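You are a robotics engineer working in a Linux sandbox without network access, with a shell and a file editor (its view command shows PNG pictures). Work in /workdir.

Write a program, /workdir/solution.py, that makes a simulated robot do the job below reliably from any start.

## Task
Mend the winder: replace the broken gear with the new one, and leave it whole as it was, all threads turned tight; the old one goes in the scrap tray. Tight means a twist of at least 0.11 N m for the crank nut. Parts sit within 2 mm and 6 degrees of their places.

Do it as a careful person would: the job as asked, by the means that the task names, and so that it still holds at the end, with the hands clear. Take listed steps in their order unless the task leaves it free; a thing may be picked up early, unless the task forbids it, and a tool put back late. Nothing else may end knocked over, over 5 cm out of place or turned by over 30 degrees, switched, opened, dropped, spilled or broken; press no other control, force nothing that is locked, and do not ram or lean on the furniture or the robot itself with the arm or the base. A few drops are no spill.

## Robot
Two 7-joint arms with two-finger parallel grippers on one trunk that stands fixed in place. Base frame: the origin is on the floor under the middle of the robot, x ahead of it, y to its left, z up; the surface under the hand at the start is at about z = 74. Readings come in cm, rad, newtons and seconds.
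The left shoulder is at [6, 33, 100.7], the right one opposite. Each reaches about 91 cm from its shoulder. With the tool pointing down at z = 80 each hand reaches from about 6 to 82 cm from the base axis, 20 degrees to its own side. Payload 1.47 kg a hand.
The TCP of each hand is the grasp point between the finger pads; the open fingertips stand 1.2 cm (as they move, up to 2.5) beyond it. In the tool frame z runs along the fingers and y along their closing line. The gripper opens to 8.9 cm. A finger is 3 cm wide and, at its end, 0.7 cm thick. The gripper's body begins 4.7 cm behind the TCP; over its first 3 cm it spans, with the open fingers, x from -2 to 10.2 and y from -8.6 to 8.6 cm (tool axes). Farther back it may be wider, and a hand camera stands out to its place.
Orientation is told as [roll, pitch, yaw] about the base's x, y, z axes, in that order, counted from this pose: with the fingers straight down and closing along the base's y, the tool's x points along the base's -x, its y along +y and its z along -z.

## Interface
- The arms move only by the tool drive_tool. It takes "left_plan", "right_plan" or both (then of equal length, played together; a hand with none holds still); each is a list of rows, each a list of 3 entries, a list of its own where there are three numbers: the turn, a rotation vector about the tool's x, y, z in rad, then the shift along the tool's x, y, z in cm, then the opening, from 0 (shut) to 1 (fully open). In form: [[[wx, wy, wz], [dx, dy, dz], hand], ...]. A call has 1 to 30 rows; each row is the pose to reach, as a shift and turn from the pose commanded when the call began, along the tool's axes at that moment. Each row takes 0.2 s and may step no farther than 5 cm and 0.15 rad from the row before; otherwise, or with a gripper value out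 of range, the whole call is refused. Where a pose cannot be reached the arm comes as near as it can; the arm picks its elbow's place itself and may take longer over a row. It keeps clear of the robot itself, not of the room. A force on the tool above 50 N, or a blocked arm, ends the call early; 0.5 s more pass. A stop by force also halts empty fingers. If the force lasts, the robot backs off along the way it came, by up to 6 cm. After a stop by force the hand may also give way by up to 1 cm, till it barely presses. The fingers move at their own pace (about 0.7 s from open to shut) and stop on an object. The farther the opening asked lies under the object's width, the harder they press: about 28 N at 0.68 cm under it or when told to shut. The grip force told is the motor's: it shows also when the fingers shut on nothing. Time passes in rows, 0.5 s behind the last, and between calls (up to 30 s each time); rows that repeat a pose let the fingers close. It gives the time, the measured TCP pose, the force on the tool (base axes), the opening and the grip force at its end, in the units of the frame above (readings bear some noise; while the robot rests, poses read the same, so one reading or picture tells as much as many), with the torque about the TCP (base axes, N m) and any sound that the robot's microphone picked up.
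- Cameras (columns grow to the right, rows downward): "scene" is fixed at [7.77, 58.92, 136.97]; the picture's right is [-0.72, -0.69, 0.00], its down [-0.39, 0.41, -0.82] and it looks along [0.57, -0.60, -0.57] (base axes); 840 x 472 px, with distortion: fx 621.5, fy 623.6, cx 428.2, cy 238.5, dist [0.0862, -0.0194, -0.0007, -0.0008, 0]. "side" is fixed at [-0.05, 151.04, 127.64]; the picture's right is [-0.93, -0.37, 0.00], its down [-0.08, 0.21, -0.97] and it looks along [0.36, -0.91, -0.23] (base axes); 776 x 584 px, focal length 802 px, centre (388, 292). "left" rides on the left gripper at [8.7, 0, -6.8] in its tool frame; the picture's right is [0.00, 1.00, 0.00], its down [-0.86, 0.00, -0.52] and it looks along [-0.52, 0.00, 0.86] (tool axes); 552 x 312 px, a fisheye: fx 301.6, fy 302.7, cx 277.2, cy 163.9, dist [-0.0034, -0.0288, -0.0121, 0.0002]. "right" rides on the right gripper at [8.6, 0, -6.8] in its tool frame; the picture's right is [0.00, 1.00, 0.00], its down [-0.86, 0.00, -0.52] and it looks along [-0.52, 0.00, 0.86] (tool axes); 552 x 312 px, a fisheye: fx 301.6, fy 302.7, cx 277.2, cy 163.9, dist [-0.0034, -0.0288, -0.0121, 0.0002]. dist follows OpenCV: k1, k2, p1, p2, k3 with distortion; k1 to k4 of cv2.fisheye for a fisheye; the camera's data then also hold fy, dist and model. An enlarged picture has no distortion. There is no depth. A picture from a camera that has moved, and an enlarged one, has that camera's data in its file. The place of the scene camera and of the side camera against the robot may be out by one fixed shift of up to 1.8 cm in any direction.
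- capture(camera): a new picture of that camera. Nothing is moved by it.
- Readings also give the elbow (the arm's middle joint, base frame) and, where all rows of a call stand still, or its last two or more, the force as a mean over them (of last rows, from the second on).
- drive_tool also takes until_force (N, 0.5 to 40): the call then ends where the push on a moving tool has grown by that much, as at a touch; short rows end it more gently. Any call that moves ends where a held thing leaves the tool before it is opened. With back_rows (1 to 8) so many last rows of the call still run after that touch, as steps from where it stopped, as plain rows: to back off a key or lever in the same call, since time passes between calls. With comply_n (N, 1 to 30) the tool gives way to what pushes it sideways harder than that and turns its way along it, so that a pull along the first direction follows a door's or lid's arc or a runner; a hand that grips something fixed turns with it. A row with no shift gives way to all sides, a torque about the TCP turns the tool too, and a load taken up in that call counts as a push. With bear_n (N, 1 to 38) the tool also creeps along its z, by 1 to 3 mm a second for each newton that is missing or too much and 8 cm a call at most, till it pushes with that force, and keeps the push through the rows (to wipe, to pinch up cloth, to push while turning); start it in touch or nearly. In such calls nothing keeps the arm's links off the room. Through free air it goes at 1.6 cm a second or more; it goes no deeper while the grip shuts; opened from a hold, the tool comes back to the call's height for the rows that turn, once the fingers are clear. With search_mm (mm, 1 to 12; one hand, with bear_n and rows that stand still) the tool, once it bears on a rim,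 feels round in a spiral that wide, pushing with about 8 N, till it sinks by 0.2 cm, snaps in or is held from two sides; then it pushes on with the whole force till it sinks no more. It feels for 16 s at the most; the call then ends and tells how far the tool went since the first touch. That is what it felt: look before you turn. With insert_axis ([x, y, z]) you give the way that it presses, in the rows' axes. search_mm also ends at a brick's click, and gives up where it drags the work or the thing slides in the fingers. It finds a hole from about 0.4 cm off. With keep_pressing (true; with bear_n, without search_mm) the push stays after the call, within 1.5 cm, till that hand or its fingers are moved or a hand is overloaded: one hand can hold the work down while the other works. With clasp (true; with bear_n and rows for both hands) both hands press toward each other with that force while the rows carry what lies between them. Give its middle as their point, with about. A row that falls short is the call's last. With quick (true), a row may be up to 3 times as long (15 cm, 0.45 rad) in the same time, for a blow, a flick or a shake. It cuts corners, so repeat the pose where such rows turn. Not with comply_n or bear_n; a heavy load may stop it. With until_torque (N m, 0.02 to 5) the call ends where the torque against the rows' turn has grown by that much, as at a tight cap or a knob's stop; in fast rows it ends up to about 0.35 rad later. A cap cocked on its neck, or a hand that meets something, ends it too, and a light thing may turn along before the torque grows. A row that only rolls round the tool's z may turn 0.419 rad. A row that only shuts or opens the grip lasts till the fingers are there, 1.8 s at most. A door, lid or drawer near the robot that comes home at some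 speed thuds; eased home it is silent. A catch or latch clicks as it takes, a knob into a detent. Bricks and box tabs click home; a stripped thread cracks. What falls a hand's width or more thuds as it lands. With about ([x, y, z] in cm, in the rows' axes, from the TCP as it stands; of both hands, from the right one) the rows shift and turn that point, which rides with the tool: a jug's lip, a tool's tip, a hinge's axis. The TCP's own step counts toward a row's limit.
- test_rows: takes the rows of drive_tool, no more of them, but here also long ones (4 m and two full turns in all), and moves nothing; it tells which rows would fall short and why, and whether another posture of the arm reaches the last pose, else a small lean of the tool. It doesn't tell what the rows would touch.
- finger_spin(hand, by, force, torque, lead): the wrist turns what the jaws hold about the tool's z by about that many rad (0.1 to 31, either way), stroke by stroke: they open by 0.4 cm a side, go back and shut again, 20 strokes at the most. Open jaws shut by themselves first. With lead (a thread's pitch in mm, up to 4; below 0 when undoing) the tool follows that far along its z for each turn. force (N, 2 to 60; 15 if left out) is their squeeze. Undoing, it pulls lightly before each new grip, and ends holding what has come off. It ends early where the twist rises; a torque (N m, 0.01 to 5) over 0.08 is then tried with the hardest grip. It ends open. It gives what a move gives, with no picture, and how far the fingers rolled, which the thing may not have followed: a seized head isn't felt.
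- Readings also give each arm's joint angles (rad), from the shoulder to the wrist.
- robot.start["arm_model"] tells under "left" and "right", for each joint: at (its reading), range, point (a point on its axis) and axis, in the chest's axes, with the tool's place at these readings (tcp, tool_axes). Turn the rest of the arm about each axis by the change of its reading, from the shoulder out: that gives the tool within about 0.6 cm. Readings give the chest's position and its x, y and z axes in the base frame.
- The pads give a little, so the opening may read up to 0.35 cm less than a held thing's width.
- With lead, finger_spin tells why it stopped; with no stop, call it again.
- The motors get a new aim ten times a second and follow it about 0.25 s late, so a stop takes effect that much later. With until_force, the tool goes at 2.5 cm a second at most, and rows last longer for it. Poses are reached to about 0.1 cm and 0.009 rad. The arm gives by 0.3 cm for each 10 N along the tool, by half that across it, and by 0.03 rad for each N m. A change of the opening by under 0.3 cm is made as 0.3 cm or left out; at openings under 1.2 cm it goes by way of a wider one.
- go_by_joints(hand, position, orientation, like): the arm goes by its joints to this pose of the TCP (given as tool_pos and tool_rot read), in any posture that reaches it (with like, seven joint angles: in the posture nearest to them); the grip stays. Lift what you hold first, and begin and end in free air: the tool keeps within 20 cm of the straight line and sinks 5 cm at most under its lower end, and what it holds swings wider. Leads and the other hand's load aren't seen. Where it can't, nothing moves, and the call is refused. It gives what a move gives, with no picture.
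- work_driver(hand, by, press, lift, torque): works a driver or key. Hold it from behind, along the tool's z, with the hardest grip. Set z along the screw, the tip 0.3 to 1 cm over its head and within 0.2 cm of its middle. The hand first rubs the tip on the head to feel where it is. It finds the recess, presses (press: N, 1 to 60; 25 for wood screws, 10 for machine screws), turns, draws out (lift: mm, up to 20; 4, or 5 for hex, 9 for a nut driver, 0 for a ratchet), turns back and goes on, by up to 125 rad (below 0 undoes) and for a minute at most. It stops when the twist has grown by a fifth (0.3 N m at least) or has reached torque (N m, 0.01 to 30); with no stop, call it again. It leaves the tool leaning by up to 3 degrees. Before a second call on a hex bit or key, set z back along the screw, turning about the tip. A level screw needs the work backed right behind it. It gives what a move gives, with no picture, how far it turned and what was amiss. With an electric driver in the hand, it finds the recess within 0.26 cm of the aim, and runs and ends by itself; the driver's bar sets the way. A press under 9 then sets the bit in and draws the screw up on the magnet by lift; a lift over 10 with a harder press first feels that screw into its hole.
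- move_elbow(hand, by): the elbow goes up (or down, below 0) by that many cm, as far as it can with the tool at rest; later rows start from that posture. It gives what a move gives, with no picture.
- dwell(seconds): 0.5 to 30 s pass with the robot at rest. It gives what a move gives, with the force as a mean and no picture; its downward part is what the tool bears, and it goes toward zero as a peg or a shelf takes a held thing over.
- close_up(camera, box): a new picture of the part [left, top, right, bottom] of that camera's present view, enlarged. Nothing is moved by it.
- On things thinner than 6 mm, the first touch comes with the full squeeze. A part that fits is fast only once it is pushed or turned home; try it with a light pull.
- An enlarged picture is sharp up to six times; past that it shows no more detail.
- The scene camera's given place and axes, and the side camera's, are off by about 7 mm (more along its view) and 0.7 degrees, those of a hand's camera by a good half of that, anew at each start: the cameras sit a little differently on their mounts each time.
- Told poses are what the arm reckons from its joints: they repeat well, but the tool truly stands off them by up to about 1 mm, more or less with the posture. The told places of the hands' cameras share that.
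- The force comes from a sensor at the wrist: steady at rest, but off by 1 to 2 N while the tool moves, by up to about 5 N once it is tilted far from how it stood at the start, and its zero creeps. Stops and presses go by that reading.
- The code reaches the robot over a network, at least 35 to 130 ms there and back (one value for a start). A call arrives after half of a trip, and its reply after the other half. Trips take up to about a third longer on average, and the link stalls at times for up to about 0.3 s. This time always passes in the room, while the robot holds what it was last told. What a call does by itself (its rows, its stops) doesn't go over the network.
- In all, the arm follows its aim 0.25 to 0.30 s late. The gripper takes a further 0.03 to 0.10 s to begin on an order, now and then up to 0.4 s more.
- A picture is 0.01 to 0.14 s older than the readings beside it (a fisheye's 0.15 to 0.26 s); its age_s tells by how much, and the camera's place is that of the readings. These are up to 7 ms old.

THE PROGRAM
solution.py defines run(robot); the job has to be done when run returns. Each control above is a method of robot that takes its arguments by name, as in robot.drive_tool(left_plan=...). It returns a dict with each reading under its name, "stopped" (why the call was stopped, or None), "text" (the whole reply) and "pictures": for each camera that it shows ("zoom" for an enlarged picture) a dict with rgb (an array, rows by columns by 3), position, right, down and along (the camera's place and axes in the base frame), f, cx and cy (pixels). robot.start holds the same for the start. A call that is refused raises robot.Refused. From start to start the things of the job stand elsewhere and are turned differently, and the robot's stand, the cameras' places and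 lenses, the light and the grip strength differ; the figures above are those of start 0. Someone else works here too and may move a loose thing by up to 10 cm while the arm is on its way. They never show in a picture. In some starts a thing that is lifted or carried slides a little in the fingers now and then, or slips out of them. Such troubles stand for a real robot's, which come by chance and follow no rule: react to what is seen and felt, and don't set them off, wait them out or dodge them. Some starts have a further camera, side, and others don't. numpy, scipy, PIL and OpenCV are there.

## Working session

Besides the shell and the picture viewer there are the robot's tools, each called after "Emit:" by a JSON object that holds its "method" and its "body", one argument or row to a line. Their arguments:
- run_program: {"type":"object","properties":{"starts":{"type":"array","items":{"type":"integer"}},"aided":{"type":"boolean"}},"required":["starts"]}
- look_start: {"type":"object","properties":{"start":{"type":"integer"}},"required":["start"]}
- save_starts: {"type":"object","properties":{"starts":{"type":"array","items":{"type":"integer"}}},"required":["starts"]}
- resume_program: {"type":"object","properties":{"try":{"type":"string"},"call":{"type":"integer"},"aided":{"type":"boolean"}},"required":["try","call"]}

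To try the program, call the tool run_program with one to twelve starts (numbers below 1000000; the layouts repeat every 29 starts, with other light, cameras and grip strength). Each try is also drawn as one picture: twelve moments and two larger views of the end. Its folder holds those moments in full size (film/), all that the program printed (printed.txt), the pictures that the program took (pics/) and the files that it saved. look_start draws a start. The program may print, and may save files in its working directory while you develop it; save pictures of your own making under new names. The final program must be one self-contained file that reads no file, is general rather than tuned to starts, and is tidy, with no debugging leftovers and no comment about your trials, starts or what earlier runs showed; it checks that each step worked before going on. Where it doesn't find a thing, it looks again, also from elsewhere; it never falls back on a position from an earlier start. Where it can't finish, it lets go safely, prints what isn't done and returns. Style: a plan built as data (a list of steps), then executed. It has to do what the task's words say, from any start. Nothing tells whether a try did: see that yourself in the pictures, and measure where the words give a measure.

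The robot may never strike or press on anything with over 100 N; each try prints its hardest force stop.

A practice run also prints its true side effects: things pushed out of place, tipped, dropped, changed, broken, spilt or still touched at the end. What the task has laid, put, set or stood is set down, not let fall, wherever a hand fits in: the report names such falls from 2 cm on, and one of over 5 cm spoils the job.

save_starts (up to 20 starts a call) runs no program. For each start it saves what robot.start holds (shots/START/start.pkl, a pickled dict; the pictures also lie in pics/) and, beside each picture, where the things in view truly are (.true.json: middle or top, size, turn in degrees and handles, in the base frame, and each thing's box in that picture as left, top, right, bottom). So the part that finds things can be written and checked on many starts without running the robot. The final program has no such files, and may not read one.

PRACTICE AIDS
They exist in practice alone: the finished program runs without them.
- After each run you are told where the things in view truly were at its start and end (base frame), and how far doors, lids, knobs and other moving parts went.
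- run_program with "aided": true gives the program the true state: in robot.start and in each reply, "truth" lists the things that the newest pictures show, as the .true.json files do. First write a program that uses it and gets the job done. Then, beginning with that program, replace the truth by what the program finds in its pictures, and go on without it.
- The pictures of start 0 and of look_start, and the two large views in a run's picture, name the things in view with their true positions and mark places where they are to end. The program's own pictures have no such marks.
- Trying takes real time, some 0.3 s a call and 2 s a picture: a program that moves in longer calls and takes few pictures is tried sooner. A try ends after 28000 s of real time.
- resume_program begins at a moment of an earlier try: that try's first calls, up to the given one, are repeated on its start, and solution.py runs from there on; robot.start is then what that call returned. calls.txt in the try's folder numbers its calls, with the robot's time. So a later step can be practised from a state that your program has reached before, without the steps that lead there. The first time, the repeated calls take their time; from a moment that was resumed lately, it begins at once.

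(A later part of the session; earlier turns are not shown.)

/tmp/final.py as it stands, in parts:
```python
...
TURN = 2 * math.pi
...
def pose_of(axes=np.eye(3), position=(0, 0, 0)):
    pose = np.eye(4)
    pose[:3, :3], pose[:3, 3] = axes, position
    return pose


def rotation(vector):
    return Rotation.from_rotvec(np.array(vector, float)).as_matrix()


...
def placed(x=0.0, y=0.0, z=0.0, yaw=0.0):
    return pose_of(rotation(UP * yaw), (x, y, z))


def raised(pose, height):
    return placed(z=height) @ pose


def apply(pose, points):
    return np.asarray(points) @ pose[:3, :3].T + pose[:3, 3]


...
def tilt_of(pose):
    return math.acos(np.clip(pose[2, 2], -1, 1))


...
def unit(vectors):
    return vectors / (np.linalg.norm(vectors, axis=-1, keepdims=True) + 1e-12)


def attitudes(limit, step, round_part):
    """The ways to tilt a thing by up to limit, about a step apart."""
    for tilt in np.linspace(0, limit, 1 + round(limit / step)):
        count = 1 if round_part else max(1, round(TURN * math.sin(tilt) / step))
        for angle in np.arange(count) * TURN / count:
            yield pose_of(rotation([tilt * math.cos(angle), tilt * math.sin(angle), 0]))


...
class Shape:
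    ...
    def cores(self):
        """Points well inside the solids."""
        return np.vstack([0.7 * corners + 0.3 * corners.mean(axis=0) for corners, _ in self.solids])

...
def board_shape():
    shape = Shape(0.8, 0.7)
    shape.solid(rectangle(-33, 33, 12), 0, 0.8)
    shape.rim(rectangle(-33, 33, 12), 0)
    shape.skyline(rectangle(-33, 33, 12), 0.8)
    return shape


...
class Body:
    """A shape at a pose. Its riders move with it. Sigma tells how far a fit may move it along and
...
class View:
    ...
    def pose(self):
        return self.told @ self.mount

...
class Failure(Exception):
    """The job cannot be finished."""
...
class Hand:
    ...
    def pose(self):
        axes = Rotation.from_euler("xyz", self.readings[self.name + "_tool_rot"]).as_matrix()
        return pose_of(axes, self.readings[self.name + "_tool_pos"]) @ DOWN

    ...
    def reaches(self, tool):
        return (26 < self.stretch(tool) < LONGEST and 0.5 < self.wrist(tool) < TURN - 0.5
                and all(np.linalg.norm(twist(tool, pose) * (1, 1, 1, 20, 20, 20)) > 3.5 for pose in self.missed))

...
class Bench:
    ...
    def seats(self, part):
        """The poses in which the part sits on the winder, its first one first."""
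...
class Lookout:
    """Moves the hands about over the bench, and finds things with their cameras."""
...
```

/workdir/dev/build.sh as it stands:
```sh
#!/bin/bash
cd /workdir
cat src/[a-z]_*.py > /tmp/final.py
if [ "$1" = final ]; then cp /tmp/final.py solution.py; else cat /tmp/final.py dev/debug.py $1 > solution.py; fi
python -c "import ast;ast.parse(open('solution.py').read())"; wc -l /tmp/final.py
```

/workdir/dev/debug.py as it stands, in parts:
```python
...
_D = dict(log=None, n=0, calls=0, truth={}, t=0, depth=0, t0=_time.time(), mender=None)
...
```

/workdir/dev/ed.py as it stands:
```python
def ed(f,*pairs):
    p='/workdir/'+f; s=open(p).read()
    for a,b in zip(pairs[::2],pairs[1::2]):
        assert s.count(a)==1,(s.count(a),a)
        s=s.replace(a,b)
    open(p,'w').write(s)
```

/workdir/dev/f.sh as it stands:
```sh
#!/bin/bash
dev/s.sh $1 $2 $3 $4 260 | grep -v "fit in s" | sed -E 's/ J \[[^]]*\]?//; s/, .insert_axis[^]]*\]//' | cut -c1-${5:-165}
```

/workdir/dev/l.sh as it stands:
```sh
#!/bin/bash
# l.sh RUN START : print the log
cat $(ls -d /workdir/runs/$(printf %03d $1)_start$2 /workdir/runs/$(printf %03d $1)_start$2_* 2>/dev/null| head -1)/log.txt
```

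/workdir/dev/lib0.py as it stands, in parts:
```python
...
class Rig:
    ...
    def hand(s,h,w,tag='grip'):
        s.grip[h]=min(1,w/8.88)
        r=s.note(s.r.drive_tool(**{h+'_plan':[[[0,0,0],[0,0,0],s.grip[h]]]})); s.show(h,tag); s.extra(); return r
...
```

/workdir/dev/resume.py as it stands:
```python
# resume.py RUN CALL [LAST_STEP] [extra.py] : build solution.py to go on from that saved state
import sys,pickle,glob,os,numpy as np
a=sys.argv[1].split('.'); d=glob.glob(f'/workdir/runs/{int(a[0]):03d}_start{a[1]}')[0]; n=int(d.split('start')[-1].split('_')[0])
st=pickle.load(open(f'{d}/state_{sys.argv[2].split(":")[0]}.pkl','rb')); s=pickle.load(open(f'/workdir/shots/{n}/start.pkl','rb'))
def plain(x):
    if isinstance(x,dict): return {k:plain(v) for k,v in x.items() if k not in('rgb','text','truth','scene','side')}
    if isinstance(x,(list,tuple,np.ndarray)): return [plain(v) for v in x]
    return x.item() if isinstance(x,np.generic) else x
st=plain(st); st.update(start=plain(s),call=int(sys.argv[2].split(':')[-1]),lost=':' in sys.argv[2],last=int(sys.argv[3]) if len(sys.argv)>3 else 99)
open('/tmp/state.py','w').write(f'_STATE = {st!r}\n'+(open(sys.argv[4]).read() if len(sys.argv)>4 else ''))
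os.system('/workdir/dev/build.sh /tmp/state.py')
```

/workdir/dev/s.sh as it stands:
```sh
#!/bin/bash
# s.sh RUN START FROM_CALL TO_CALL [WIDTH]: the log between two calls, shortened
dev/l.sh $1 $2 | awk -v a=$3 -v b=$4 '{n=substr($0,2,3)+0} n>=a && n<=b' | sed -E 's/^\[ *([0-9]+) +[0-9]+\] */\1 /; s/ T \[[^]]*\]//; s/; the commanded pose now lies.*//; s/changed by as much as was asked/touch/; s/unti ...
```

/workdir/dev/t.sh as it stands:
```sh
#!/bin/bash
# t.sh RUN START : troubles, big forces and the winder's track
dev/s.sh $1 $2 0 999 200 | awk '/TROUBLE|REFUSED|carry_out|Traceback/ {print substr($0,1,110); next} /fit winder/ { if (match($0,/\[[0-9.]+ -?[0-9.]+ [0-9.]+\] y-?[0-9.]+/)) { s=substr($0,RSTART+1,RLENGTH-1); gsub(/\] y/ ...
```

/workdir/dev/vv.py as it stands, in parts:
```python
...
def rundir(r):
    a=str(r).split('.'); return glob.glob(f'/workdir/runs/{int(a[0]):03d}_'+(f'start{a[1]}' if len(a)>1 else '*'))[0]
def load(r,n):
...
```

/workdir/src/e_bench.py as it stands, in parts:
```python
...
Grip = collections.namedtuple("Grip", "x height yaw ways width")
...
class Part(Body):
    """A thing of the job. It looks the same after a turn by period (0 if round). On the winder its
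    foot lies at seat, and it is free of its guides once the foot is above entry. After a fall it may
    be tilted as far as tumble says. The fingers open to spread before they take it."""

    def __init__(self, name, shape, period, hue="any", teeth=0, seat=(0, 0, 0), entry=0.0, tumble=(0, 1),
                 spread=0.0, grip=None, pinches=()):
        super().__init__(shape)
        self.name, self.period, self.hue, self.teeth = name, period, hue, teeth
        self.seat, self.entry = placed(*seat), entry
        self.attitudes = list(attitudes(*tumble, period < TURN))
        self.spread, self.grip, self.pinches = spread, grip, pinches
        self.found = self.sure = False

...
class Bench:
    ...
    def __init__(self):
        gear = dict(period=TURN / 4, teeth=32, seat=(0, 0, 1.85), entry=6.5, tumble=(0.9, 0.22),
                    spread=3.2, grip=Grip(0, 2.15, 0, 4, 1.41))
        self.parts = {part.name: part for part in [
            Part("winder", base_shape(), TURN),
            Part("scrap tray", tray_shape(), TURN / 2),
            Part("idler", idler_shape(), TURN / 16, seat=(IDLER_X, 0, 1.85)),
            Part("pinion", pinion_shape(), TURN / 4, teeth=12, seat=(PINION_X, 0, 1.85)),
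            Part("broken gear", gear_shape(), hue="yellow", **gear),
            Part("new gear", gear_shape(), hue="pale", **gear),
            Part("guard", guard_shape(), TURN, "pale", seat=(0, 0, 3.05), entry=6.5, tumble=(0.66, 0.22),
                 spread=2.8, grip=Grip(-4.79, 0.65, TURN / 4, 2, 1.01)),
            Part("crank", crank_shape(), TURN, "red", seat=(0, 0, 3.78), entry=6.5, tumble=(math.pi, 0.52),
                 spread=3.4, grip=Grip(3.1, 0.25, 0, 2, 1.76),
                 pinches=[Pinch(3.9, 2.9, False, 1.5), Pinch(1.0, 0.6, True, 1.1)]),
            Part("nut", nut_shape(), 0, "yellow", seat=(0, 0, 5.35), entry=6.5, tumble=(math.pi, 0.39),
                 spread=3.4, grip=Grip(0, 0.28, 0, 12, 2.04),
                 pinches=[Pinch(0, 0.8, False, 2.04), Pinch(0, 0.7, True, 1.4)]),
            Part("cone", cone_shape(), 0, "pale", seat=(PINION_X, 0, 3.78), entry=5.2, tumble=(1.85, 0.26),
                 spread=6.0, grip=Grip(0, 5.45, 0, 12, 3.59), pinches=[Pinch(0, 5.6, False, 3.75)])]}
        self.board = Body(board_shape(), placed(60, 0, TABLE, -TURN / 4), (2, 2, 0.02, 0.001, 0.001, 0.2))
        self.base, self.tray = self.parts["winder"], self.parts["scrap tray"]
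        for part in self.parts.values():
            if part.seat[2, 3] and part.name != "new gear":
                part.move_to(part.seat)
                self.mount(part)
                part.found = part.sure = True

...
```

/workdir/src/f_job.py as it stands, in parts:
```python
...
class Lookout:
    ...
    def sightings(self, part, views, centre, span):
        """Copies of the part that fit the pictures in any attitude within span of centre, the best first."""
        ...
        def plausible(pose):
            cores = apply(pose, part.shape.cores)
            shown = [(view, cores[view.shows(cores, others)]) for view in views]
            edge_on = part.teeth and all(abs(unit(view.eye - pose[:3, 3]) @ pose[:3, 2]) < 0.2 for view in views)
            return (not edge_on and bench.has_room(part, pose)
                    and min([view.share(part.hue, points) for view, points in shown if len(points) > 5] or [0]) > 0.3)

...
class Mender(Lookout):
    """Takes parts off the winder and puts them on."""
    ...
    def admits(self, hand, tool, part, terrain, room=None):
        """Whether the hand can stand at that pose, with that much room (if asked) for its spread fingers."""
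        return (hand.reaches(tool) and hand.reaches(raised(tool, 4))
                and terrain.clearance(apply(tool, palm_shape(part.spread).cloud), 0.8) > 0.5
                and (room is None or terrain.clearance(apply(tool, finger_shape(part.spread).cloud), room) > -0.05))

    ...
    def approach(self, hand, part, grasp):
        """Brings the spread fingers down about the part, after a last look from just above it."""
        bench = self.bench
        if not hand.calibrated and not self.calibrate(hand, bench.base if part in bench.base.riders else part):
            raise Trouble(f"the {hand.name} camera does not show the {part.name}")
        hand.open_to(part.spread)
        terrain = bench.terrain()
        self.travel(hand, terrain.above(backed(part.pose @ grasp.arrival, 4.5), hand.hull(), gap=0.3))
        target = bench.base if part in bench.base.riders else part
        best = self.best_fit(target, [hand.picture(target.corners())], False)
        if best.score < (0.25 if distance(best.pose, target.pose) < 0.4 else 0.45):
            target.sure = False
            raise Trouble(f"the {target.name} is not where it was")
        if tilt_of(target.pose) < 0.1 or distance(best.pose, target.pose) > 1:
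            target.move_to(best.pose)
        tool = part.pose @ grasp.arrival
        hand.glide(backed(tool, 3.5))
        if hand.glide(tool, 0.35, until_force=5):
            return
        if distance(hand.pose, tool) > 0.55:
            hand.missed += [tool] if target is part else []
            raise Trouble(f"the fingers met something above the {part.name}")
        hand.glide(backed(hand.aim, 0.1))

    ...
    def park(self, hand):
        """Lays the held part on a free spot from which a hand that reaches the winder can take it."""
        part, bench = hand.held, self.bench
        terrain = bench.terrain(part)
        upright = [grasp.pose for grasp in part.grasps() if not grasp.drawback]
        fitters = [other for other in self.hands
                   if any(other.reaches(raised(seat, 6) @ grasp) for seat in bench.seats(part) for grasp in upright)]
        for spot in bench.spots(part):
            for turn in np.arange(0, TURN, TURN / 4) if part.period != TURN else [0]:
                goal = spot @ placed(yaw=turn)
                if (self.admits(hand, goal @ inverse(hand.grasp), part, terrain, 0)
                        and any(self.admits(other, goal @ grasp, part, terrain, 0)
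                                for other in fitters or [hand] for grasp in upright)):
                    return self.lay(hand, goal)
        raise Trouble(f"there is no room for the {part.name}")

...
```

```bash
cd /workdir; python - <<'E'
exec(open('dev/ed.py').read())
ed('src/f_job.py',
'''        """Lays the held part on a free spot from which a hand that reaches the winder can take it."""
''','''        """Lays the held part on a free spot, where it can well be taken in a grasp that also reaches its seat."""
''',
'''        fitters = [other for other in self.hands
                   if any(other.reaches(raised(seat, 6) @ grasp) for seat in bench.seats(part) for grasp in upright)]
''','''        fitting = [(other, grasp) for other, grasp in itertools.product(self.hands, upright)
                   if any(self.admits(other, raised(seat, 2) @ grasp, part, terrain) and other.reaches(seat @ grasp)
                          for seat in bench.seats(part))]
''',
'''                if (self.admits(hand, goal @ inverse(hand.grasp), part, terrain, 0)
                        and any(self.admits(other, goal @ grasp, part, terrain, 0)
                                for other in fitters or [hand] for grasp in upright)):
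''','''                if self.admits(hand, goal @ inverse(hand.grasp), part, terrain, 0) and any(
                        all(self.admits(other, goal @ placed(yaw=off) @ grasp, part, terrain, 0) for off in (-0.1, 0.1))
                        for other, grasp in fitting or itertools.product([hand], upright)):
''')
E
dev/l.sh 48 165 | awk '/FORCED DROP guard/{n++} n==1' | sed -E 's/ T \[[^]]*\]//; s/^\[ *([0-9]+) +[0-9]+\] */\1 /' | grep -E "= guard|fit guard|sight guard|TROUB|FORCED" | head -24 | cut -c1-170
```

```text
204 FORCED DROP guard 9
205 TROUBLE the guard slipped out of the left hand
210 sight guard v[45] [65.25 20.92 76.01] 21s 0.40 [61.10 10.94 82.64] y-121.8 t42.6 | err [ -3.33 -10.08   5.39] dyaw -93.8 tilt 70 next 0.32/t35 0.32/t41 0.29/t22 0.29/
214 sight guard v[46, 47] [62.38 14.08 84.33] 41s 0.34 [63.46 16.06 78.40] y95.3 t26.0 | err [ -1.79 -11.84  -0.28] dyaw 123.3 tilt 70 next 0.32/t2 0.32/t2 0.32/t10 0.31/
216 sight guard v[48] [65.25 20.92 76.01] 18s 0.55 [75.61 32.10 79.74] y83.5 t43.3 | err [10.74  4.26  1.25] dyaw 111.5 tilt 70 next 0.35/t38 0.34/t41 0.32/t40 0.30/t36 0
221 sight guard v[49, 50] [75.43 28.35 80.21] 33s 0.38 [70.59 37.30 79.55] y86.0 t9.1 | err [5.09 9.6  1.51] dyaw 114.0 tilt 70 next 0.37/t3
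223 sight guard v[51] [72.81 13.98 76.01] 17s 0.42 [76.03 8.10 80.70] y-94.4 t36.8 | err [ 11.58 -12.21   1.67] dyaw -66.4 tilt 70 next 0.43/t40 0.44/t40 0.41/t38 0.32/t3
227 sight guard v[52, 53] [76.33 11.88 80.57] 34s 0.26 [81.50 3.08 82.85] y-90.6 t27.2 | err [ 15.97 -17.19   3.99] dyaw -62.6 tilt 70 next 0.26/t42 0.25/t37 0.25/t34
231 sight guard v[54, 55] [74.22  7.58 84.1 ] 30s 0.24 [67.24 13.78 80.02] y85.9 t20.7 | err [  1.84 -14.2    0.32] dyaw 113.9 tilt 70 next 
233 sight guard v[56] [54.82 14.41 76.01] 18s 0.57 [64.90 15.70 78.84] y95.1 t3.2 | err [ -0.02 -12.18   0.25] dyaw 123.1 tilt 70 next 0.48/t9 0.44/t13 0.44/t6 0.22/t38 0
237 sight guard v[57, 58] [65.22 11.92 79.66] 36s 0.30 [64.42 16.37 78.72] y95.1 t0.1 | err [ -0.44 -11.51   0.12] dyaw 123.1 tilt 70 next 0.27/t7 0.25/t21 0.24/t10
239 sight guard v[59] [73.23 31.98 76.01] 19s 0.53 [67.96 20.37 78.29] y-28.1 t59.4 | err [-0.21 -1.25 -0.72] dyaw -0.1 tilt 70 next 0.51/t35 0.29/t37 0.25/t38 0.23/t40 0
243 sight guard v[60, 61] [64.69 22.28 78.39] 32s 0.23 [59.15 13.86 78.38] y-119.5 t40.2 | err [-5.37 -7.37  1.43] dyaw -91.5 tilt 70 next 
245 sight guard v[62] [55.24 32.4  76.01] 18s 0.24 [58.36 22.79 80.85] y-84.7 t40.6 | err [-7.88  1.35  4.  ] dyaw -56.7 tilt 70 next 0.23/t41 0.21/t41 0.21/t38 0.21/t37 
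247 sight guard v[63] [72.39 -4.01 76.01] 18s 0.49 [65.08 -6.36 79.62] y13.8 t22.6 | err [ -3.85 -31.36  -0.49] dyaw 41.8 tilt 70 next 0.47/t24 0.42/t24 0.42/t23 0.36/t28
252 sight guard v[64, 65] [61.63 -7.24 78.31] 34s 0.28 [62.06 -5.65 80.06] y98.3 t28.2 | err [ -2.59 -33.47  -0.44] dyaw 126.3 tilt 70 next 0.28/t26 0.27/t45 0.25/t45 0.2
254 sight guard v[66] [54.4  -3.59 76.01] 18s 0.89 [64.17 -1.02 83.76] y-131.1 t36.6 | err [  1.51 -22.26   3.53] dyaw -103.1 tilt 70 next 0.91/t37 0.75/t37 0.74/t37 0.82
259 sight guard v[67, 68] [66.27  1.85 82.43] 32s 0.27 [71.09 0.89 84.90] y-104.0 t37.8 | err [  7.08 -19.5    5.33] dyaw -76.0 tilt 70 next 0.23/t37 0.23/t36 0.23/t12 0.
264 sight guard v[69, 70] [65.14 -3.35 83.19] 32s 0.39 [57.13 -8.74 84.04] y-169.2 t38.1 | err [ -4.59 -32.17   2.91] dyaw -141.2 tilt 70 next 0.32/t46 0.28/t29 0.26/t29 
266 sight guard v[71] [36.82 14.83 76.01] 17s 0.87 [43.28 18.99 82.31] y87.0 t39.1 | err [-21.52  -8.91   3.58] dyaw 115.0 tilt 70 next 0.86/t39 0.78/t40 0.78/t40 0.79/t4
272 sight guard v[72, 73] [43.21 15.2  82.5 ] 29s 0.29 [49.83 13.35 83.15] y-28.8 t41.0 | err [-17.4   -8.7    6.26] dyaw -0.8 tilt 70 next 0.27/t38 0.23/t37 0.22/t40 0.2
276 sight guard v[74, 75] [40.47 17.65 84.73] 25s nothing
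278 sight guard v[76] [73.65 49.98 76.01] 15s 0.23 [78.18 42.10 81.67] y-149.9 t39.5 | err [16.26 19.93  1.36] dyaw -121.9 tilt 70 next 0.19/t39 0.20/t40 0.16/t40 0.18/t3
280 sight guard v[77] [37.24 32.82 76.01] 12s 0.23 [32.90 27.68 81.14] y-171.7 t37.1 | err [-28.5    4.24   1.11] dyaw -143.7 tilt 70 next 0.22/t40 0.21/t40 0.21/t37 0.18
```

```bash
cd /workdir; dev/f.sh 48 165 200 206 200 | grep "^[0-9]* \. "; dev/l.sh 48 165 | awk '/FORCED DROP guard/{n++} n==1' | sed -E 's/ T \[[^]]*\]//; s/^\[ *([0-9]+) +[0-9]+\] */\1 /' | grep -E "= guard|fit guard|TROUB" | head -12 | cut -c1-150; python dev/vv.py 48.165 3 400 45 48 59 60 61 47
```

```text
201 . l 1  -> [64.08, 30.13, 81.38] [0.008, 0.002, -1.592] F [0.4, 0.4, 0.2] o 2.75  
202 . l 11 {'uf': 5} -> [64.11, 30.15, 77.83] [0.007, 0.002, -1.592] F [0.5, 0.2, 0.0] o 2.75  
203 . l 1  -> [64.11, 30.16, 77.85] [0.008, 0.002, -1.592] F [0.5, 0.4, 0.1] o 0.99  
204 . l 3 {'uf': 9} -> [64.17, 30.18, 78.86] [0.007, 0.002, -1.592] F [0.7, 0.1, -0.7] o 0.99  
205 . l 11  -> [64.46, 21.57, 89.32] [0.007, 0.003, -2.265] F [0.6, 0.3, 0.6] o 2.24  
206 . l 1  -> [64.43, 21.52, 89.32] [0.007, 0.003, -2.265] F [0.9, 0.4, 0.1] o 2.85  
205 TROUBLE the guard slipped out of the left hand
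337 fit guard v[103, 104] (False,) score 0.43 n1037 free [65.22 37.42 82.42] y-178.4 t5.7 | err [ 3.87 13.48  3.52] dyaw -150.4 tilt 70 0.3s
337 = guard [65.22 37.42 82.42] y-178.4 t5.7 seat [30.54  4.6   0.1 ] | err [ 3.87 13.48  3.52] dyaw -150.4 tilt 70
337 = guard [65.22 37.42 82.42] y-178.4 t5.7 seat [30.54  4.6   0.1 ] | err [ 3.87 13.48  3.52] dyaw -150.4 tilt 70
340 fit guard v[105] (False,) score 0.36 n414 free [65.65 36.87 82.25] y-173.3 t13.5 | err [ 4.29 13.33  3.04] dyaw -145.3 tilt 70 0.1s
340 TROUBLE the guard is not where it was
343 fit guard v[106] (False,) score 0.30 n424 free [65.08 37.10 82.15] y-175.5 t13.5 | err [ 3.72 13.44  3.11] dyaw -147.5 tilt 70 0.1s
345 fit guard v[106, 107] (True,) score 0.29 n813 free [73.30 36.00 82.21] y-2.1 t2.3 | err [ 4.29 12.02  3.49] dyaw 25.9 tilt 70 1.4s
423 fit guard v[142, 143] (False,) score 0.58 n688 free [60.38 -15.07 77.84] y-117.0 t42.7 | err [ -3.12 -37.31   1.31] dyaw -89.0 tilt 70 0.2s
423 = guard [60.38 -15.07 77.84] y-117.0 t42.7 seat [22.49  0.01  0.75] | err [ -3.12 -37.31   1.31] dyaw -89.0 tilt 70
423 = guard [60.38 -15.07 77.84] y-117.0 t42.7 seat [22.49  0.01  0.75] | err [ -3.12 -37.31   1.31] dyaw -89.0 tilt 70
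427 fit guard v[144] (False,) score 0.17 n433 free [60.40 -15.02 77.99] y-113.3 t46.9 | err [ -3.21 -37.36   1.58] dyaw -85.3 tilt 70 0.2s
```

View /tmp/a.png

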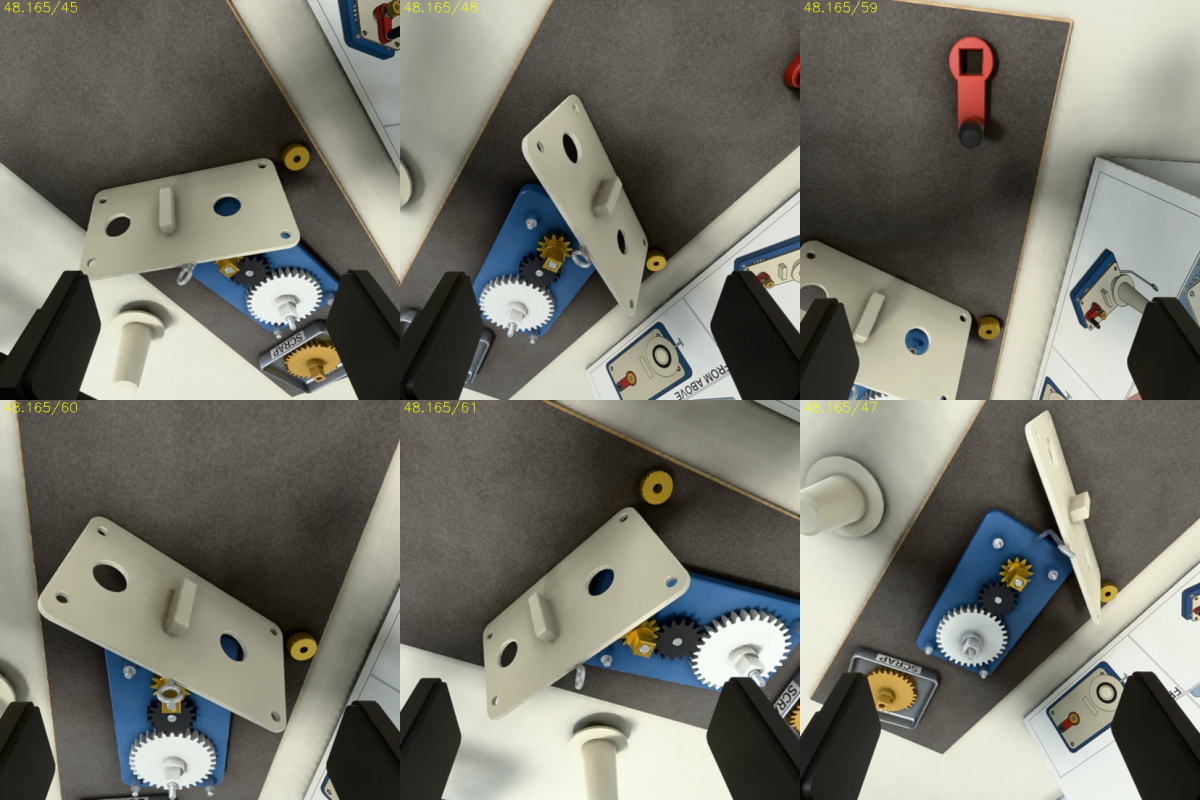

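```bash
cd /workdir; cat > dev/g1.py <<'E'
import re,glob,numpy as np,collections
rows=collections.defaultdict(list)
for d in sorted(glob.glob('runs/0[34]*_start*/log.txt')):
    L=open(d).read()
    if 'survey' not in L: continue
    for name in ('guard','cone'):
        segs=[s for s in re.split(r'\] carry_out',L) if s.lstrip().startswith(name)]
        if len(segs)<2: continue
        s=segs[0]; m=re.findall(r'= '+name+r' \[(\S+) (\S+) (\S+)\] y(\S+)',s)
        f=re.findall(r'fit '+name+r' v\[[\d, ]+\] \S+ score (\S+)',s+segs[1][:1500])
        if 'TROUBLE' in s or not f: continue
        rows[name,float(m[-1][2])>74.4].append((min(map(float,f)),float(m[-1][0])))
for k,v in rows.items(): v=np.array(v); print(k,len(v),'score min/10%/med',np.percentile(v[:,0],[0,10,50]),'x',np.percentile(v[:,1],[0,50,100]))
E
python dev/g1.py; grep -n "def attitudes" -A12 src/*.py; sed -n 206,254p src/c_vision.py
```

```text
('guard', True) 51 score min/10%/med [0.26 0.57 0.67] x [48.46 62.63 75.17]
('cone', False) 38 score min/10%/med [0.66 0.7  0.75] x [38.9  41.15 51.88]
('cone', True) 27 score min/10%/med [0.68 0.7  0.74] x [52.9  63.82 74.51]
('guard', False) 16 score min/10%/med [0.44  0.495 0.57 ] x [37.03  42.435 48.58 ]
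src/a_geometry.py:75:def attitudes(limit, step, round_part):
src/a_geometry.py-76-    """The ways to tilt a thing by up to limit, about a step apart."""
src/a_geometry.py-77-    for tilt in np.linspace(0, limit, 1 + round(limit / step)):
src/a_geometry.py-78-        count = 1 if round_part else max(1, round(TURN * math.sin(tilt) / step))
src/a_geometry.py-79-        for angle in np.arange(count) * TURN / count:
src/a_geometry.py-80-            yield pose_of(rotation([tilt * math.cos(angle), tilt * math.sin(angle), 0]))
src/a_geometry.py-81-
src/a_geometry.py-82-
src/a_geometry.py-83-# ------------------------------------------------------------------ shapes
src/a_geometry.py-84-
src/a_geometry.py-85-def circle(radius, x=0.0, y=0.0, start=0.0, end=TURN, corners=32):
src/a_geometry.py-86-    angles = np.linspace(start, end, corners, endpoint=end - start < TURN)
src/a_geometry.py-87-    return np.column_stack([x + radius * np.cos(angles), y + radius * np.sin(angles)])
def edge_directions(view, grid, z, cell):
    """The doubled direction of the edges in a picture laid onto the plane z, as a complex field."""
    tones, covered = view.from_above(grid, z, cell)
    slope = cv2.Sobel(tones, cv2.CV_32F, 1, 0) + 1j * cv2.Sobel(tones, cv2.CV_32F, 0, 1)
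    doubled = -np.sum(slope ** 2, axis=2)
    real, imaginary, energy = (cv2.GaussianBlur(layer * covered, (0, 0), 0.9)
                               for layer in (doubled.real, doubled.imag, np.sum(np.abs(slope) ** 2, axis=2)))
    return (real + 1j * imaginary) / (energy + (16 * view.grain) ** 2)


def search(body, views, span, period=TURN, count=4, allowed=None, coarseness=1):
    """The poses at which the body's edges best match the pictures, when it is shifted level by up to
    span and turned about the vertical within period; each with its merit, the best first."""
    middle, cell = body.middle(), min(body.shape.cell * coarseness, max(body.shape.cell, 0.45))
    radius = np.linalg.norm((body.corners() - middle)[:, :2], axis=1).max()
    size = fft.next_fast_len(int(2 * (span + radius + 1) / cell))
    ticks = (np.arange(size) - size // 2) * cell
    grid = np.dstack(np.meshgrid(ticks + middle[0], ticks + middle[1]))
    yaws = np.arange(0, period, 1.6 * cell / radius) if period else [0.0]
    turns = [placed(*middle) @ placed(yaw=yaw) @ placed(*-middle) for yaw in yaws]
    fields, merits = {}, []
    for turn in turns:
        turned, spectrum, votes = body.trial(turn @ body.pose), 0, 0
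        for view in views:
            points, tangents = turned.edges(view.eye)
            levels = np.round((points[:, 2] - middle[2]) / 2)
            heights = middle[2] + 2 * levels
            here, ahead = (view.eye + (p - view.eye) * ((heights - view.eye[2]) / (p[:, 2] - view.eye[2]))[:, None]
                           for p in (points, points + 0.01 * tangents))
            direction = np.exp(2j * np.arctan2((ahead - here)[:, 1], (ahead - here)[:, 0]))
            column, row = np.round((here - middle)[:, :2] / cell).astype(int).T % size
            for level in np.unique(levels):
                if (view, level) not in fields:
                    fields[view, level] = fft.fft2(edge_directions(view, grid, middle[2] + 2 * level, cell))
                template, chosen = np.zeros((size, size), np.complex64), levels == level
                template[row[chosen], column[chosen]] = direction[chosen]
                spectrum = spectrum + fields[view, level] * np.conj(fft.fft2(template))
                votes += np.count_nonzero(template)
        merits.append(fft.ifft2(spectrum).real / votes)
    merits = np.array(merits) * (np.abs(grid - middle[:2]).max(axis=2) <= span)
    if allowed:
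        merits *= allowed(grid)
    found = []
    for _ in range(count):
        k, row, column = np.unravel_index(merits.argmax(), merits.shape)
        found.append((float(merits[k, row, column]), placed(ticks[column], ticks[row]) @ turns[k] @ body.pose))
        alike = np.abs(wrapped(np.array(yaws) - yaws[k], period or TURN)) < 0.15
        merits[np.ix_(alike, np.abs(ticks - ticks[row]) < 5 * cell, np.abs(ticks - ticks[column]) < 5 * cell)] = 0
    return found
```

```bash
cd /workdir; python - <<'E'
exec(open('dev/ed.py').read())
ed('src/e_bench.py','''        self.board = Body(board_shape(), placed(60''','''        on_long_edge = [pose_of(rotation([side * tilt, 0, 0])) for side in (1, -1) for tilt in (0.88, 1.1, 1.32)]
        self.parts["guard"].attitudes += on_long_edge
        self.board = Body(board_shape(), placed(60''')
E
ls runs/048_start165/state* runs/048_start163/state*| sed 's/.*start//' | tr '\n' ' '; dev/t.sh 48 165 | grep carry_out | tail -1;  dev/t.sh 48 163 | grep carry_out | tail -1
```

```text
163/state_112.pkl 163/state_129.pkl 163/state_146.pkl 163/state_148.pkl 163/state_194.pkl 163/state_23.pkl 163/state_40.pkl 163/state_79.pkl 165/state_116.pkl 165/state_133.pkl 165/state_135.pkl 165/state_197.pkl 165/state_38.pkl 165/state_58.pkl 165/state_83.pkl 165/state_99.pkl 197 carry_out  guard
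194 carry_out  guard
```

Emit:
{"method": "save_starts", "body": {
  "starts": [161,163,165,171]
}}

```text
shots/161: start.pkl, pics/000_scene.true.json, pics/000_right.true.json, pics/000_left.true.json, pics/000_side.true.json
shots/163: start.pkl, pics/000_scene.true.json, pics/000_right.true.json, pics/000_left.true.json, pics/000_side.true.json
shots/165: start.pkl, pics/000_scene.true.json, pics/000_right.true.json, pics/000_left.true.json, pics/000_side.true.json
shots/171: start.pkl, pics/000_scene.true.json, pics/000_right.true.json, pics/000_left.true.json, pics/000_side.true.json
```

```bash
cd /workdir; cat > /tmp/x.py <<'E'
_hunt=Lookout.hunt
def _h(self,part,*a):
    _D["hunts"]=_D.get("hunts",0)+1
    if _D["hunts"]>3: raise Failure("enough")
    return _hunt(self,part,*a)
Lookout.hunt=_h
_lo=Lookout.look_over
def _l(self,*a):
    if _D["calls"]>300: raise Failure("enough")
    return _lo(self,*a)
Lookout.look_over=_l
E
python dev/resume.py 48.165 197:207 7 /tmp/x.py
```

```text
1836 /tmp/final.py
```

Emit:
{"method": "resume_program", "body": {
  "try": "048_start165",
  "call": 207,
  "aided": true
}}

```text
start 165: the program ran to its end; ended at 954 s after 84 calls; force stops 0; side effects: none; picture: runs/050_start165/film.png
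truly, at the start (base frame, cm): winder base middle [64.9, 11.8, 80.1], turned -85.0 degrees; new gear middle [75.9, -13.4, 76.4], turned 77.0 degrees; spindle pinion middle [64.4, 16.5, 78.3], turned -85.0 degrees; gear guard middle [65.0, 10.7, 78.8], turned -85.0 degrees; winder crank middle [65.5, 5.1, 80.7], turned -85.0 degrees; winding cone middle [64.4, 16.5, 83.3], turned -85.0 degrees; crank nut middle [65.3, 6.9, 80.9], turned -85.0 degrees; broken gear middle [65.3, 6.9, 78.3], turned -85.0 degrees; scrap tray top [61.4, -8.7, 75.2], turned -80.0 degrees; scrap tray middle [61.4, -8.7, 75.8], turned -170.0 degrees; winder parts board middle [65.0, 14.3, 74.4], turned -91.0 degrees; winder leaflet middle [91.5, 17.5, 87.3], turned -89.0 degrees; lavender soap middle [62.0, 70.0, 75.0], turned -95.0 degrees
truly, at the end (base frame, cm): winder base middle [64.8, 11.8, 80.1], turned -85.0 degrees; new gear middle [65.3, 6.9, 78.3], turned 95.0 degrees; idler gear middle [64.7, 12.9, 77.2], turned -85.0 degrees; spindle pinion middle [64.4, 16.4, 78.3], turned -85.0 degrees; gear guard middle [65.2, 24.1, 79.5], turned -28.0 degrees; winder crank middle [71.5, 42.4, 76.9], turned -85.0 degrees; winding cone middle [46.8, 12.6, 78.7], turned -85.0 degrees; crank nut middle [75.0, 20.0, 75.5], turned -148.0 degrees; broken gear middle [61.3, -8.8, 76.8], turned -84.0 degrees; scrap tray top [61.3, -8.7, 75.2], turned -80.0 degrees; lavender soap middle [62.0, 70.0, 75.0], turned -95.0 degrees; winder parts board middle [65.0, 14.3, 74.4], turned -91.0 degrees; cedar ring middle [63.0, 78.0, 74.8], turned 90.0 degrees; folded jumper middle [45.4, 85.5, 78.3], turned -89.0 degrees
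the guard is not where it was; looking again
the fingers did not close on the guard; looking again
no hand can get at the guard; looking again
no hand can get at the guard; looking again
no hand can get at the guard; looking again
no hand can get at the guard; looking again
no hand can get at the guard; looking again
no hand can get at the guard; looking again
no hand can get at the guard; looking again
no hand can get at the guard; looking again
no hand can get at the guard; looking again
no hand can get at the guard; looking again
Stopped: no attempt with the guard worked. Not done: put the guard on, put the crank on, screw the crank nut tight, put the cone on, see that the crank points as it did.
calls 291 pictures 131 t 954 real 1150
```

```bash
cd /workdir; dev/l.sh 50 165 | sed -E 's/ T \[[^]]*\]//; s/^\[ *([0-9]+) +[0-9]+\] */\1 /' | grep -E "= guard|fit guard|sight guard|TROUB" | uniq | head -24 | cut -c1-160
```

```text
210 sight guard v[101] [64.49 21.56 76.01] 16s 0.66 [58.45 14.99 80.85] y86.9 t51.5 | err [ -7.61 -12.88   1.81] dyaw 114.9 tilt 70 next 0.77/t52 0.75/t52 0.69/
214 sight guard v[102, 103] [58.18 11.21 80.84] 31s 0.58 [56.87 5.63 80.91] y-91.6 t58.1 | err [ -9.   -14.66   1.91] dyaw -63.6 tilt 70 next 0.65/t65 0.64/t65 
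214 fit guard v[102, 103] (False,) score 0.59 n709 free [57.05 5.39 81.21] y-87.3 t58.1 | err [ -8.97 -14.91   1.97] dyaw -59.3 tilt 70 0.2s
214 = guard [57.05 5.39 81.21] y-87.3 t58.1 seat [8.35 3.38 1.01] | err [ -8.97 -14.91   1.97] dyaw -59.3 tilt 70
217 fit guard v[104] (False,) score 0.19 n418 free [57.08 5.39 81.33] y-89.9 t59.8 | err [ -8.84 -14.89   2.16] dyaw -61.9 tilt 70 0.1s
217 TROUBLE the guard is not where it was
220 fit guard v[105] (False,) score 0.88 n299 free [56.91 5.02 81.25] y-90.3 t59.0 | err [ -9.02 -15.27   2.17] dyaw -62.3 tilt 70 0.1s
222 fit guard v[105, 106] (True,) score 0.39 n771 free [57.07 5.27 80.94] y-86.3 t59.1 | err [ -8.99 -15.03   1.63] dyaw -58.3 tilt 70 1.2s
225 sight guard v[107] [56.87  9.18 76.01] 17s 0.89 [55.36 10.07 83.56] y-89.2 t75.7 | err [-10.67 -10.23   4.16] dyaw -61.2 tilt 70 next 0.88/t76 0.88/t76 0.85
229 sight guard v[108, 109] [54.93 13.86 83.47] 31s 0.57 [55.54 11.01 79.81] y-91.4 t64.4 | err [-10.39  -9.28   0.72] dyaw -63.4 tilt 70 next 0.57/t64 0.56/t64
229 fit guard v[108, 109] (False,) score 0.58 n725 free [55.54 11.01 79.82] y-91.4 t64.4 | err [-10.39  -9.28   0.72] dyaw -63.4 tilt 70 0.2s
229 = guard [55.54 11.01 79.82] y-91.4 t64.4 seat [10.56  1.99  1.12] | err [-10.39  -9.28   0.72] dyaw -63.4 tilt 70
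232 fit guard v[110] (False,) score 0.32 n427 free [55.38 11.04 79.56] y-89.1 t66.1 | err [-10.57  -9.25   0.22] dyaw -61.1 tilt 70 0.1s
240 sight guard v[111] [55.49 14.81 76.01] 16s 0.91 [56.85 10.45 80.43] y-85.2 t56.3 | err [-9.24 -9.86  1.09] dyaw -57.2 tilt 70 next 0.89/t56 0.86/t56 0.86/t5
244 sight guard v[112, 113] [56.59 14.23 80.18] 33s 0.65 [54.66 22.97 79.41] y89.3 t74.8 | err [-11.48  -4.9    0.17] dyaw 117.3 tilt 70 next 0.65/t75 0.64/t75 
244 fit guard v[112, 113] (False,) score 0.65 n570 free [54.65 22.97 79.40] y89.3 t74.8 | err [-11.48  -4.91   0.16] dyaw 117.3 tilt 70 0.2s
244 = guard [54.65 22.97 79.40] y89.3 t74.8 seat [19.27  1.57  1.31] | err [-11.48  -4.91   0.16] dyaw 117.3 tilt 70
244 TROUBLE no hand can get at the guard
247 fit guard v[114] (False,) score 0.86 n301 free [54.15 22.92 79.39] y89.2 t79.9 | err [-12.01  -4.95   0.07] dyaw 117.2 tilt 70 0.1s
249 fit guard v[114, 115] (True,) score 0.63 n569 free [54.16 23.84 79.34] y88.4 t79.9 | err [-12.01  -4.03  -0.03] dyaw 116.4 tilt 70 1.2s
249 = guard [54.16 23.84 79.34] y88.4 t79.9 seat [20.27  1.51  1.4 ] | err [-12.01  -4.03  -0.03] dyaw 116.4 tilt 70
249 TROUBLE no hand can get at the guard
252 fit guard v[116] (False,) score 0.40 n261 free [53.90 23.56 79.22] y83.7 t81.7 | err [-12.39  -4.27  -0.41] dyaw 111.7 tilt 70 0.1s
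254 fit guard v[116, 117] (True,) score 0.66 n535 free [53.86 21.28 79.50] y88.5 t83.3 | err [-12.32  -6.59   0.08] dyaw 116.5 tilt 70 1.2s
```

```bash
cd /workdir; python - <<'E'
exec(open('dev/ed.py').read())
ed('src/f_job.py','''            edge_on = part.teeth and all(abs(unit(view.eye - pose[:3, 3]) @ pose[:3, 2]) < 0.2 for view in views)
''','''            edge_on = all(abs(unit(view.eye - cores.mean(axis=0)) @ pose[:3, 2]) < part.glance for view in views)
''')
ed('src/e_bench.py','''    be tilted as far as tumble says. The fingers open to spread before they take it."""
''','''    be tilted as far as tumble says. Seen more flatly than at glance, it looks like any straight edge.
    The fingers open to spread before they take it."""
''',
'''                 spread=0.0, grip=None, pinches=()):
''','''                 glance=0.0, spread=0.0, grip=None, pinches=()):
''',
'''        self.attitudes = list(attitudes(*tumble, period < TURN))
''','''        self.attitudes, self.glance = list(attitudes(*tumble, period < TURN)), glance
''',
'''                    spread=3.2, grip=Grip(0, 2.15''','''                    glance=0.2, spread=3.2, grip=Grip(0, 2.15''',
'''                 spread=2.8, grip=Grip(-4.79''','''                 glance=0.45, spread=2.8, grip=Grip(-4.79''')
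E
cat > dev/g2.py <<'E'
exec(open('/workdir/dev/vv.py').read().split("if __name__")[0])
import re
from multiprocessing import Pool
class R: pass
r=R(); r.start=pickle.load(open('shots/4/start.pkl','rb')); M=Mender(r); M.active=M.hands[0]; M.active.calibrated=True
def job(a):
    run,ns,c,old=a; V=[load(run,n) for n in ns]; M.bench=V[0].bench; g=M.bench.parts['guard']; t0=time.time()
    S=M.sightings(g,V,np.array(c),10 if len(ns)==1 else 6); t=V[-1].truth.get('gear guard')
    def d(s): return f"{s.score:.2f} e{s.evidence:.0f} t{math.degrees(tilt_of(s.pose)):.0f} off {np.linalg.norm(apply(s.pose,(-3.79,0,.9))-t['centre']):.1f}"
    return f"{run} {ns} old {old} true t{t['tilt']} | "+' | '.join(d(s) for s in S[:2])+f" {time.time()-t0:.0f}s"
J=[]
for run in sys.argv[1:]:
    run,_,k=run.partition(':'); L=open(rundir(run)+'/log.txt').read()
    for m in re.findall(r'sight guard v\[([\d, ]+)\] \[([^\]]*)\] \d+s (\S+)',L)[:int(k or 4)]:
        J.append((run,[int(x) for x in m[0].split(',')],[float(x) for x in m[1].split()],m[2]))
if __name__=='__main__':
    with Pool(2) as p:
        for o in p.imap(job,J): print(o,flush=True)
E
OMP_NUM_THREADS=1 timeout 560 python dev/g2.py 48.165:12 50.165:6
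```

```text
48.165 [45] old 0.40 true t70 | 0.40 e51 t40 off 0.8 | 0.38 e32 t2 off 2.9 16s
48.165 [46, 47] old 0.34 true t70 | 0.35 e41 t26 off 12.0 | 0.32 e15 t2 off 11.8 26s
48.165 [48] old 0.55 true t70 | 0.16 e-65 t42 off 11.8 13s
48.165 [49, 50] old 0.38 true t70 | 0.38 e64 t9 off 11.0 | 0.37 e58 t3 off 11.8 26s
48.165 [51] old 0.42 true t70 | 0.21 e-25 t5 off 21.0 14s
48.165 [52, 53] old 0.26 true t70 | 0.47 e131 t53 off 21.4 | 0.45 e110 t54 off 20.3 25s
48.165 [54, 55] old 0.24 true t70 | 0.32 e19 t64 off 19.5 | 0.30 e1 t17 off 14.9 26s
48.165 [56] old 0.57 true t70 | 0.47 e82 t9 off 12.9 | 0.44 e57 t13 off 11.7 16s
48.165 [57, 58] old 0.30 true t70 | 0.33 e27 t9 off 11.3 | 0.32 e16 t62 off 13.5 35s
48.165 [59] old 0.53 true t70 | 0.53 e63 t59 off 1.5 | 0.51 e54 t35 off 1.3 18s
48.165 [60, 61] old 0.23 true t70 | 0.77 e409 t70 off 0.1 | 0.77 e409 t70 off 0.1 34s
48.165 [62] old 0.24 true t70 | 0.33 e9 t19 off 1.2 | 0.18 e-51 t25 off 15.8 18s
50.165 [101] old 0.66 true t70 | 0.37 e30 t6 off 3.3 | 0.32 e10 t47 off 1.2 18s
50.165 [102, 103] old 0.58 true t70 | 0.34 e31 t2 off 12.0 | 0.29 e-11 t10 off 11.9 29s
50.165 [107] old 0.89 true t70 | 0.55 e100 t11 off 12.7 | 0.44 e46 t18 off 12.0 15s
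50.165 [108, 109] old 0.57 true t70 |  29s
50.165 [111] old 0.91 true t70 | 0.37 e28 t6 off 13.4 16s
50.165 [112, 113] old 0.65 true t70 | 0.27 e-19 t30 off 7.2 | 0.22 e-62 t41 off 15.4 27s
```

```bash
cd /workdir; python dev/resume.py 48.165 197:207 7 /tmp/x.py
```

```text
1837 /tmp/final.py
```

Emit:
{"method": "resume_program", "body": {
  "try": "048_start165",
  "call": 207,
  "aided": true
}}

```text
start 165: the program ran to its end; ended at 1007 s after 65 calls; force stops 0; side effects: none; picture: runs/051_start165/film.png
truly, at the start (base frame, cm): winder base middle [64.9, 11.8, 80.1], turned -85.0 degrees; new gear middle [75.9, -13.4, 76.4], turned 77.0 degrees; spindle pinion middle [64.4, 16.5, 78.3], turned -85.0 degrees; gear guard middle [65.0, 10.7, 78.8], turned -85.0 degrees; winder crank middle [65.5, 5.1, 80.7], turned -85.0 degrees; winding cone middle [64.4, 16.5, 83.3], turned -85.0 degrees; crank nut middle [65.3, 6.9, 80.9], turned -85.0 degrees; broken gear middle [65.3, 6.9, 78.3], turned -85.0 degrees; scrap tray top [61.4, -8.7, 75.2], turned -80.0 degrees; scrap tray middle [61.4, -8.7, 75.8], turned -170.0 degrees; winder parts board middle [65.0, 14.3, 74.4], turned -91.0 degrees; winder leaflet middle [91.5, 17.5, 87.3], turned -89.0 degrees; lavender soap middle [62.0, 70.0, 75.0], turned -95.0 degrees
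truly, at the end (base frame, cm): winder base middle [64.7, 11.7, 80.1], turned -84.0 degrees; new gear middle [65.3, 6.8, 78.3], turned 96.0 degrees; idler gear middle [64.6, 12.9, 77.2], turned -84.0 degrees; spindle pinion middle [64.3, 16.4, 78.3], turned -82.0 degrees; gear guard middle [64.8, 10.6, 78.8], turned -84.0 degrees; winder crank middle [71.5, 42.4, 76.9], turned -85.0 degrees; winding cone middle [46.8, 12.6, 78.7], turned -85.0 degrees; crank nut middle [75.0, 20.0, 75.5], turned -148.0 degrees; broken gear middle [61.3, -8.8, 76.8], turned -84.0 degrees; scrap tray top [61.3, -8.7, 75.2], turned -80.0 degrees; lavender soap middle [62.0, 70.0, 75.0], turned -95.0 degrees; winder parts board middle [65.0, 14.3, 74.4], turned -91.0 degrees; cedar ring middle [63.0, 78.0, 74.8], turned 90.0 degrees
calls 272 pictures 120 t 1007 real 412
```

```bash
cd /workdir; dev/l.sh 48 161 | awk '/FORCED DROP cone/{n++} n==1' | sed -E 's/ T \[[^]]*\]//; s/ J \[[^]]*\]//; s/^\[ *([0-9]+) +[0-9]+\] */\1 /; s/until_force/uf/' | grep -E "= cone|TROUB|'uf': [59]|drive 1  ->.* o [23]" | uniq | head -22 | cut -c1-150
```

```text
43 TROUBLE the cone slipped out of the left hand
52 = cone [61.40 34.57 79.62] y174.8 t30.2 seat [0.03 1.04 0.53] | err [0.01 0.1  0.02] dyaw 7.8 tilt 30
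57 . l drive 10 {'uf': 5} -> [62.25, 38.44, 86.46] [0.335, 0.41, 2.073] F [1.2, 1.2, 1.9] o 5.96  
58 . l drive 1  -> [62.29, 38.53, 86.46] [0.335, 0.41, 2.075] F [3.4, 2.8, 0.9] o 3.76  
59 . l drive 4 {'uf': 9} -> [62.16, 38.4, 86.89] [0.353, 0.412, 2.077] F [0.8, 2.2, -4.3] o 3.64 row 4: F changed by as much as was asked; the command
62 = cone [61.27 34.63 79.71] y174.7 t30.8 seat [0.15 1.12 0.54] | err [0.06 0.1  0.09] dyaw 6.7 tilt 30
62 TROUBLE the cone is stuck
69 = cone [61.28 34.56 79.60] y174.8 t29.7 seat [0.07 1.01 0.52] | err [-0.   -0.05  0.03] dyaw 6.8 tilt 30
73 . l drive 11 {'uf': 5} -> [62.19, 38.38, 86.52] [0.422, -0.309, -2.778] F [1.2, 1.1, 1.5] o 6.0  
74 . l drive 1  -> [62.12, 38.64, 86.47] [0.421, -0.309, -2.768] F [0.1, 4.3, 0.4] o 3.96  
83 = cone [61.34 34.56 79.66] y169.9 t30.2 seat [0.12 1.07 0.53] | err [0.05 0.1  0.07] dyaw 2.9 tilt 30
88 . l drive 11 {'uf': 5} -> [62.2, 38.43, 86.49] [-0.298, -0.441, -1.156] F [1.0, 0.8, 1.6] o 6.0  
89 . l drive 1  -> [62.23, 38.48, 86.5] [-0.3, -0.441, -1.156] F [3.2, 2.0, 1.1] o 3.6  
90 . l drive 3 {'uf': 9} -> [62.15, 38.32, 86.97] [-0.307, -0.44, -1.154] F [0.7, 1.7, -5.8] o 3.56 row 3: F changed by as much as was asked; the comm
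93 = cone [61.33 34.57 79.87] y169.9 t30.3 seat [0.12 1.27 0.53] | err [0.06 0.01 0.27] dyaw 3.9 tilt 30
93 TROUBLE the cone is stuck
100 = cone [61.29 34.56 79.63] y169.9 t30.0 seat [0.1  1.04 0.52] | err [-0.01 -0.02  0.04] dyaw 3.9 tilt 30
104 . l drive 10 {'uf': 5} -> [62.13, 38.39, 86.51] [0.265, -0.463, -2.337] F [0.3, 1.2, 1.6] o 6.04  
105 . l drive 1  -> [62.14, 38.42, 86.52] [0.265, -0.463, -2.335] F [0.4, 1.2, 1.6] o 3.56  
106 . l drive 3 {'uf': 9} -> [62.11, 38.4, 87.66] [0.264, -0.461, -2.335] F [0.4, 1.0, 0.9] o 3.56  
```

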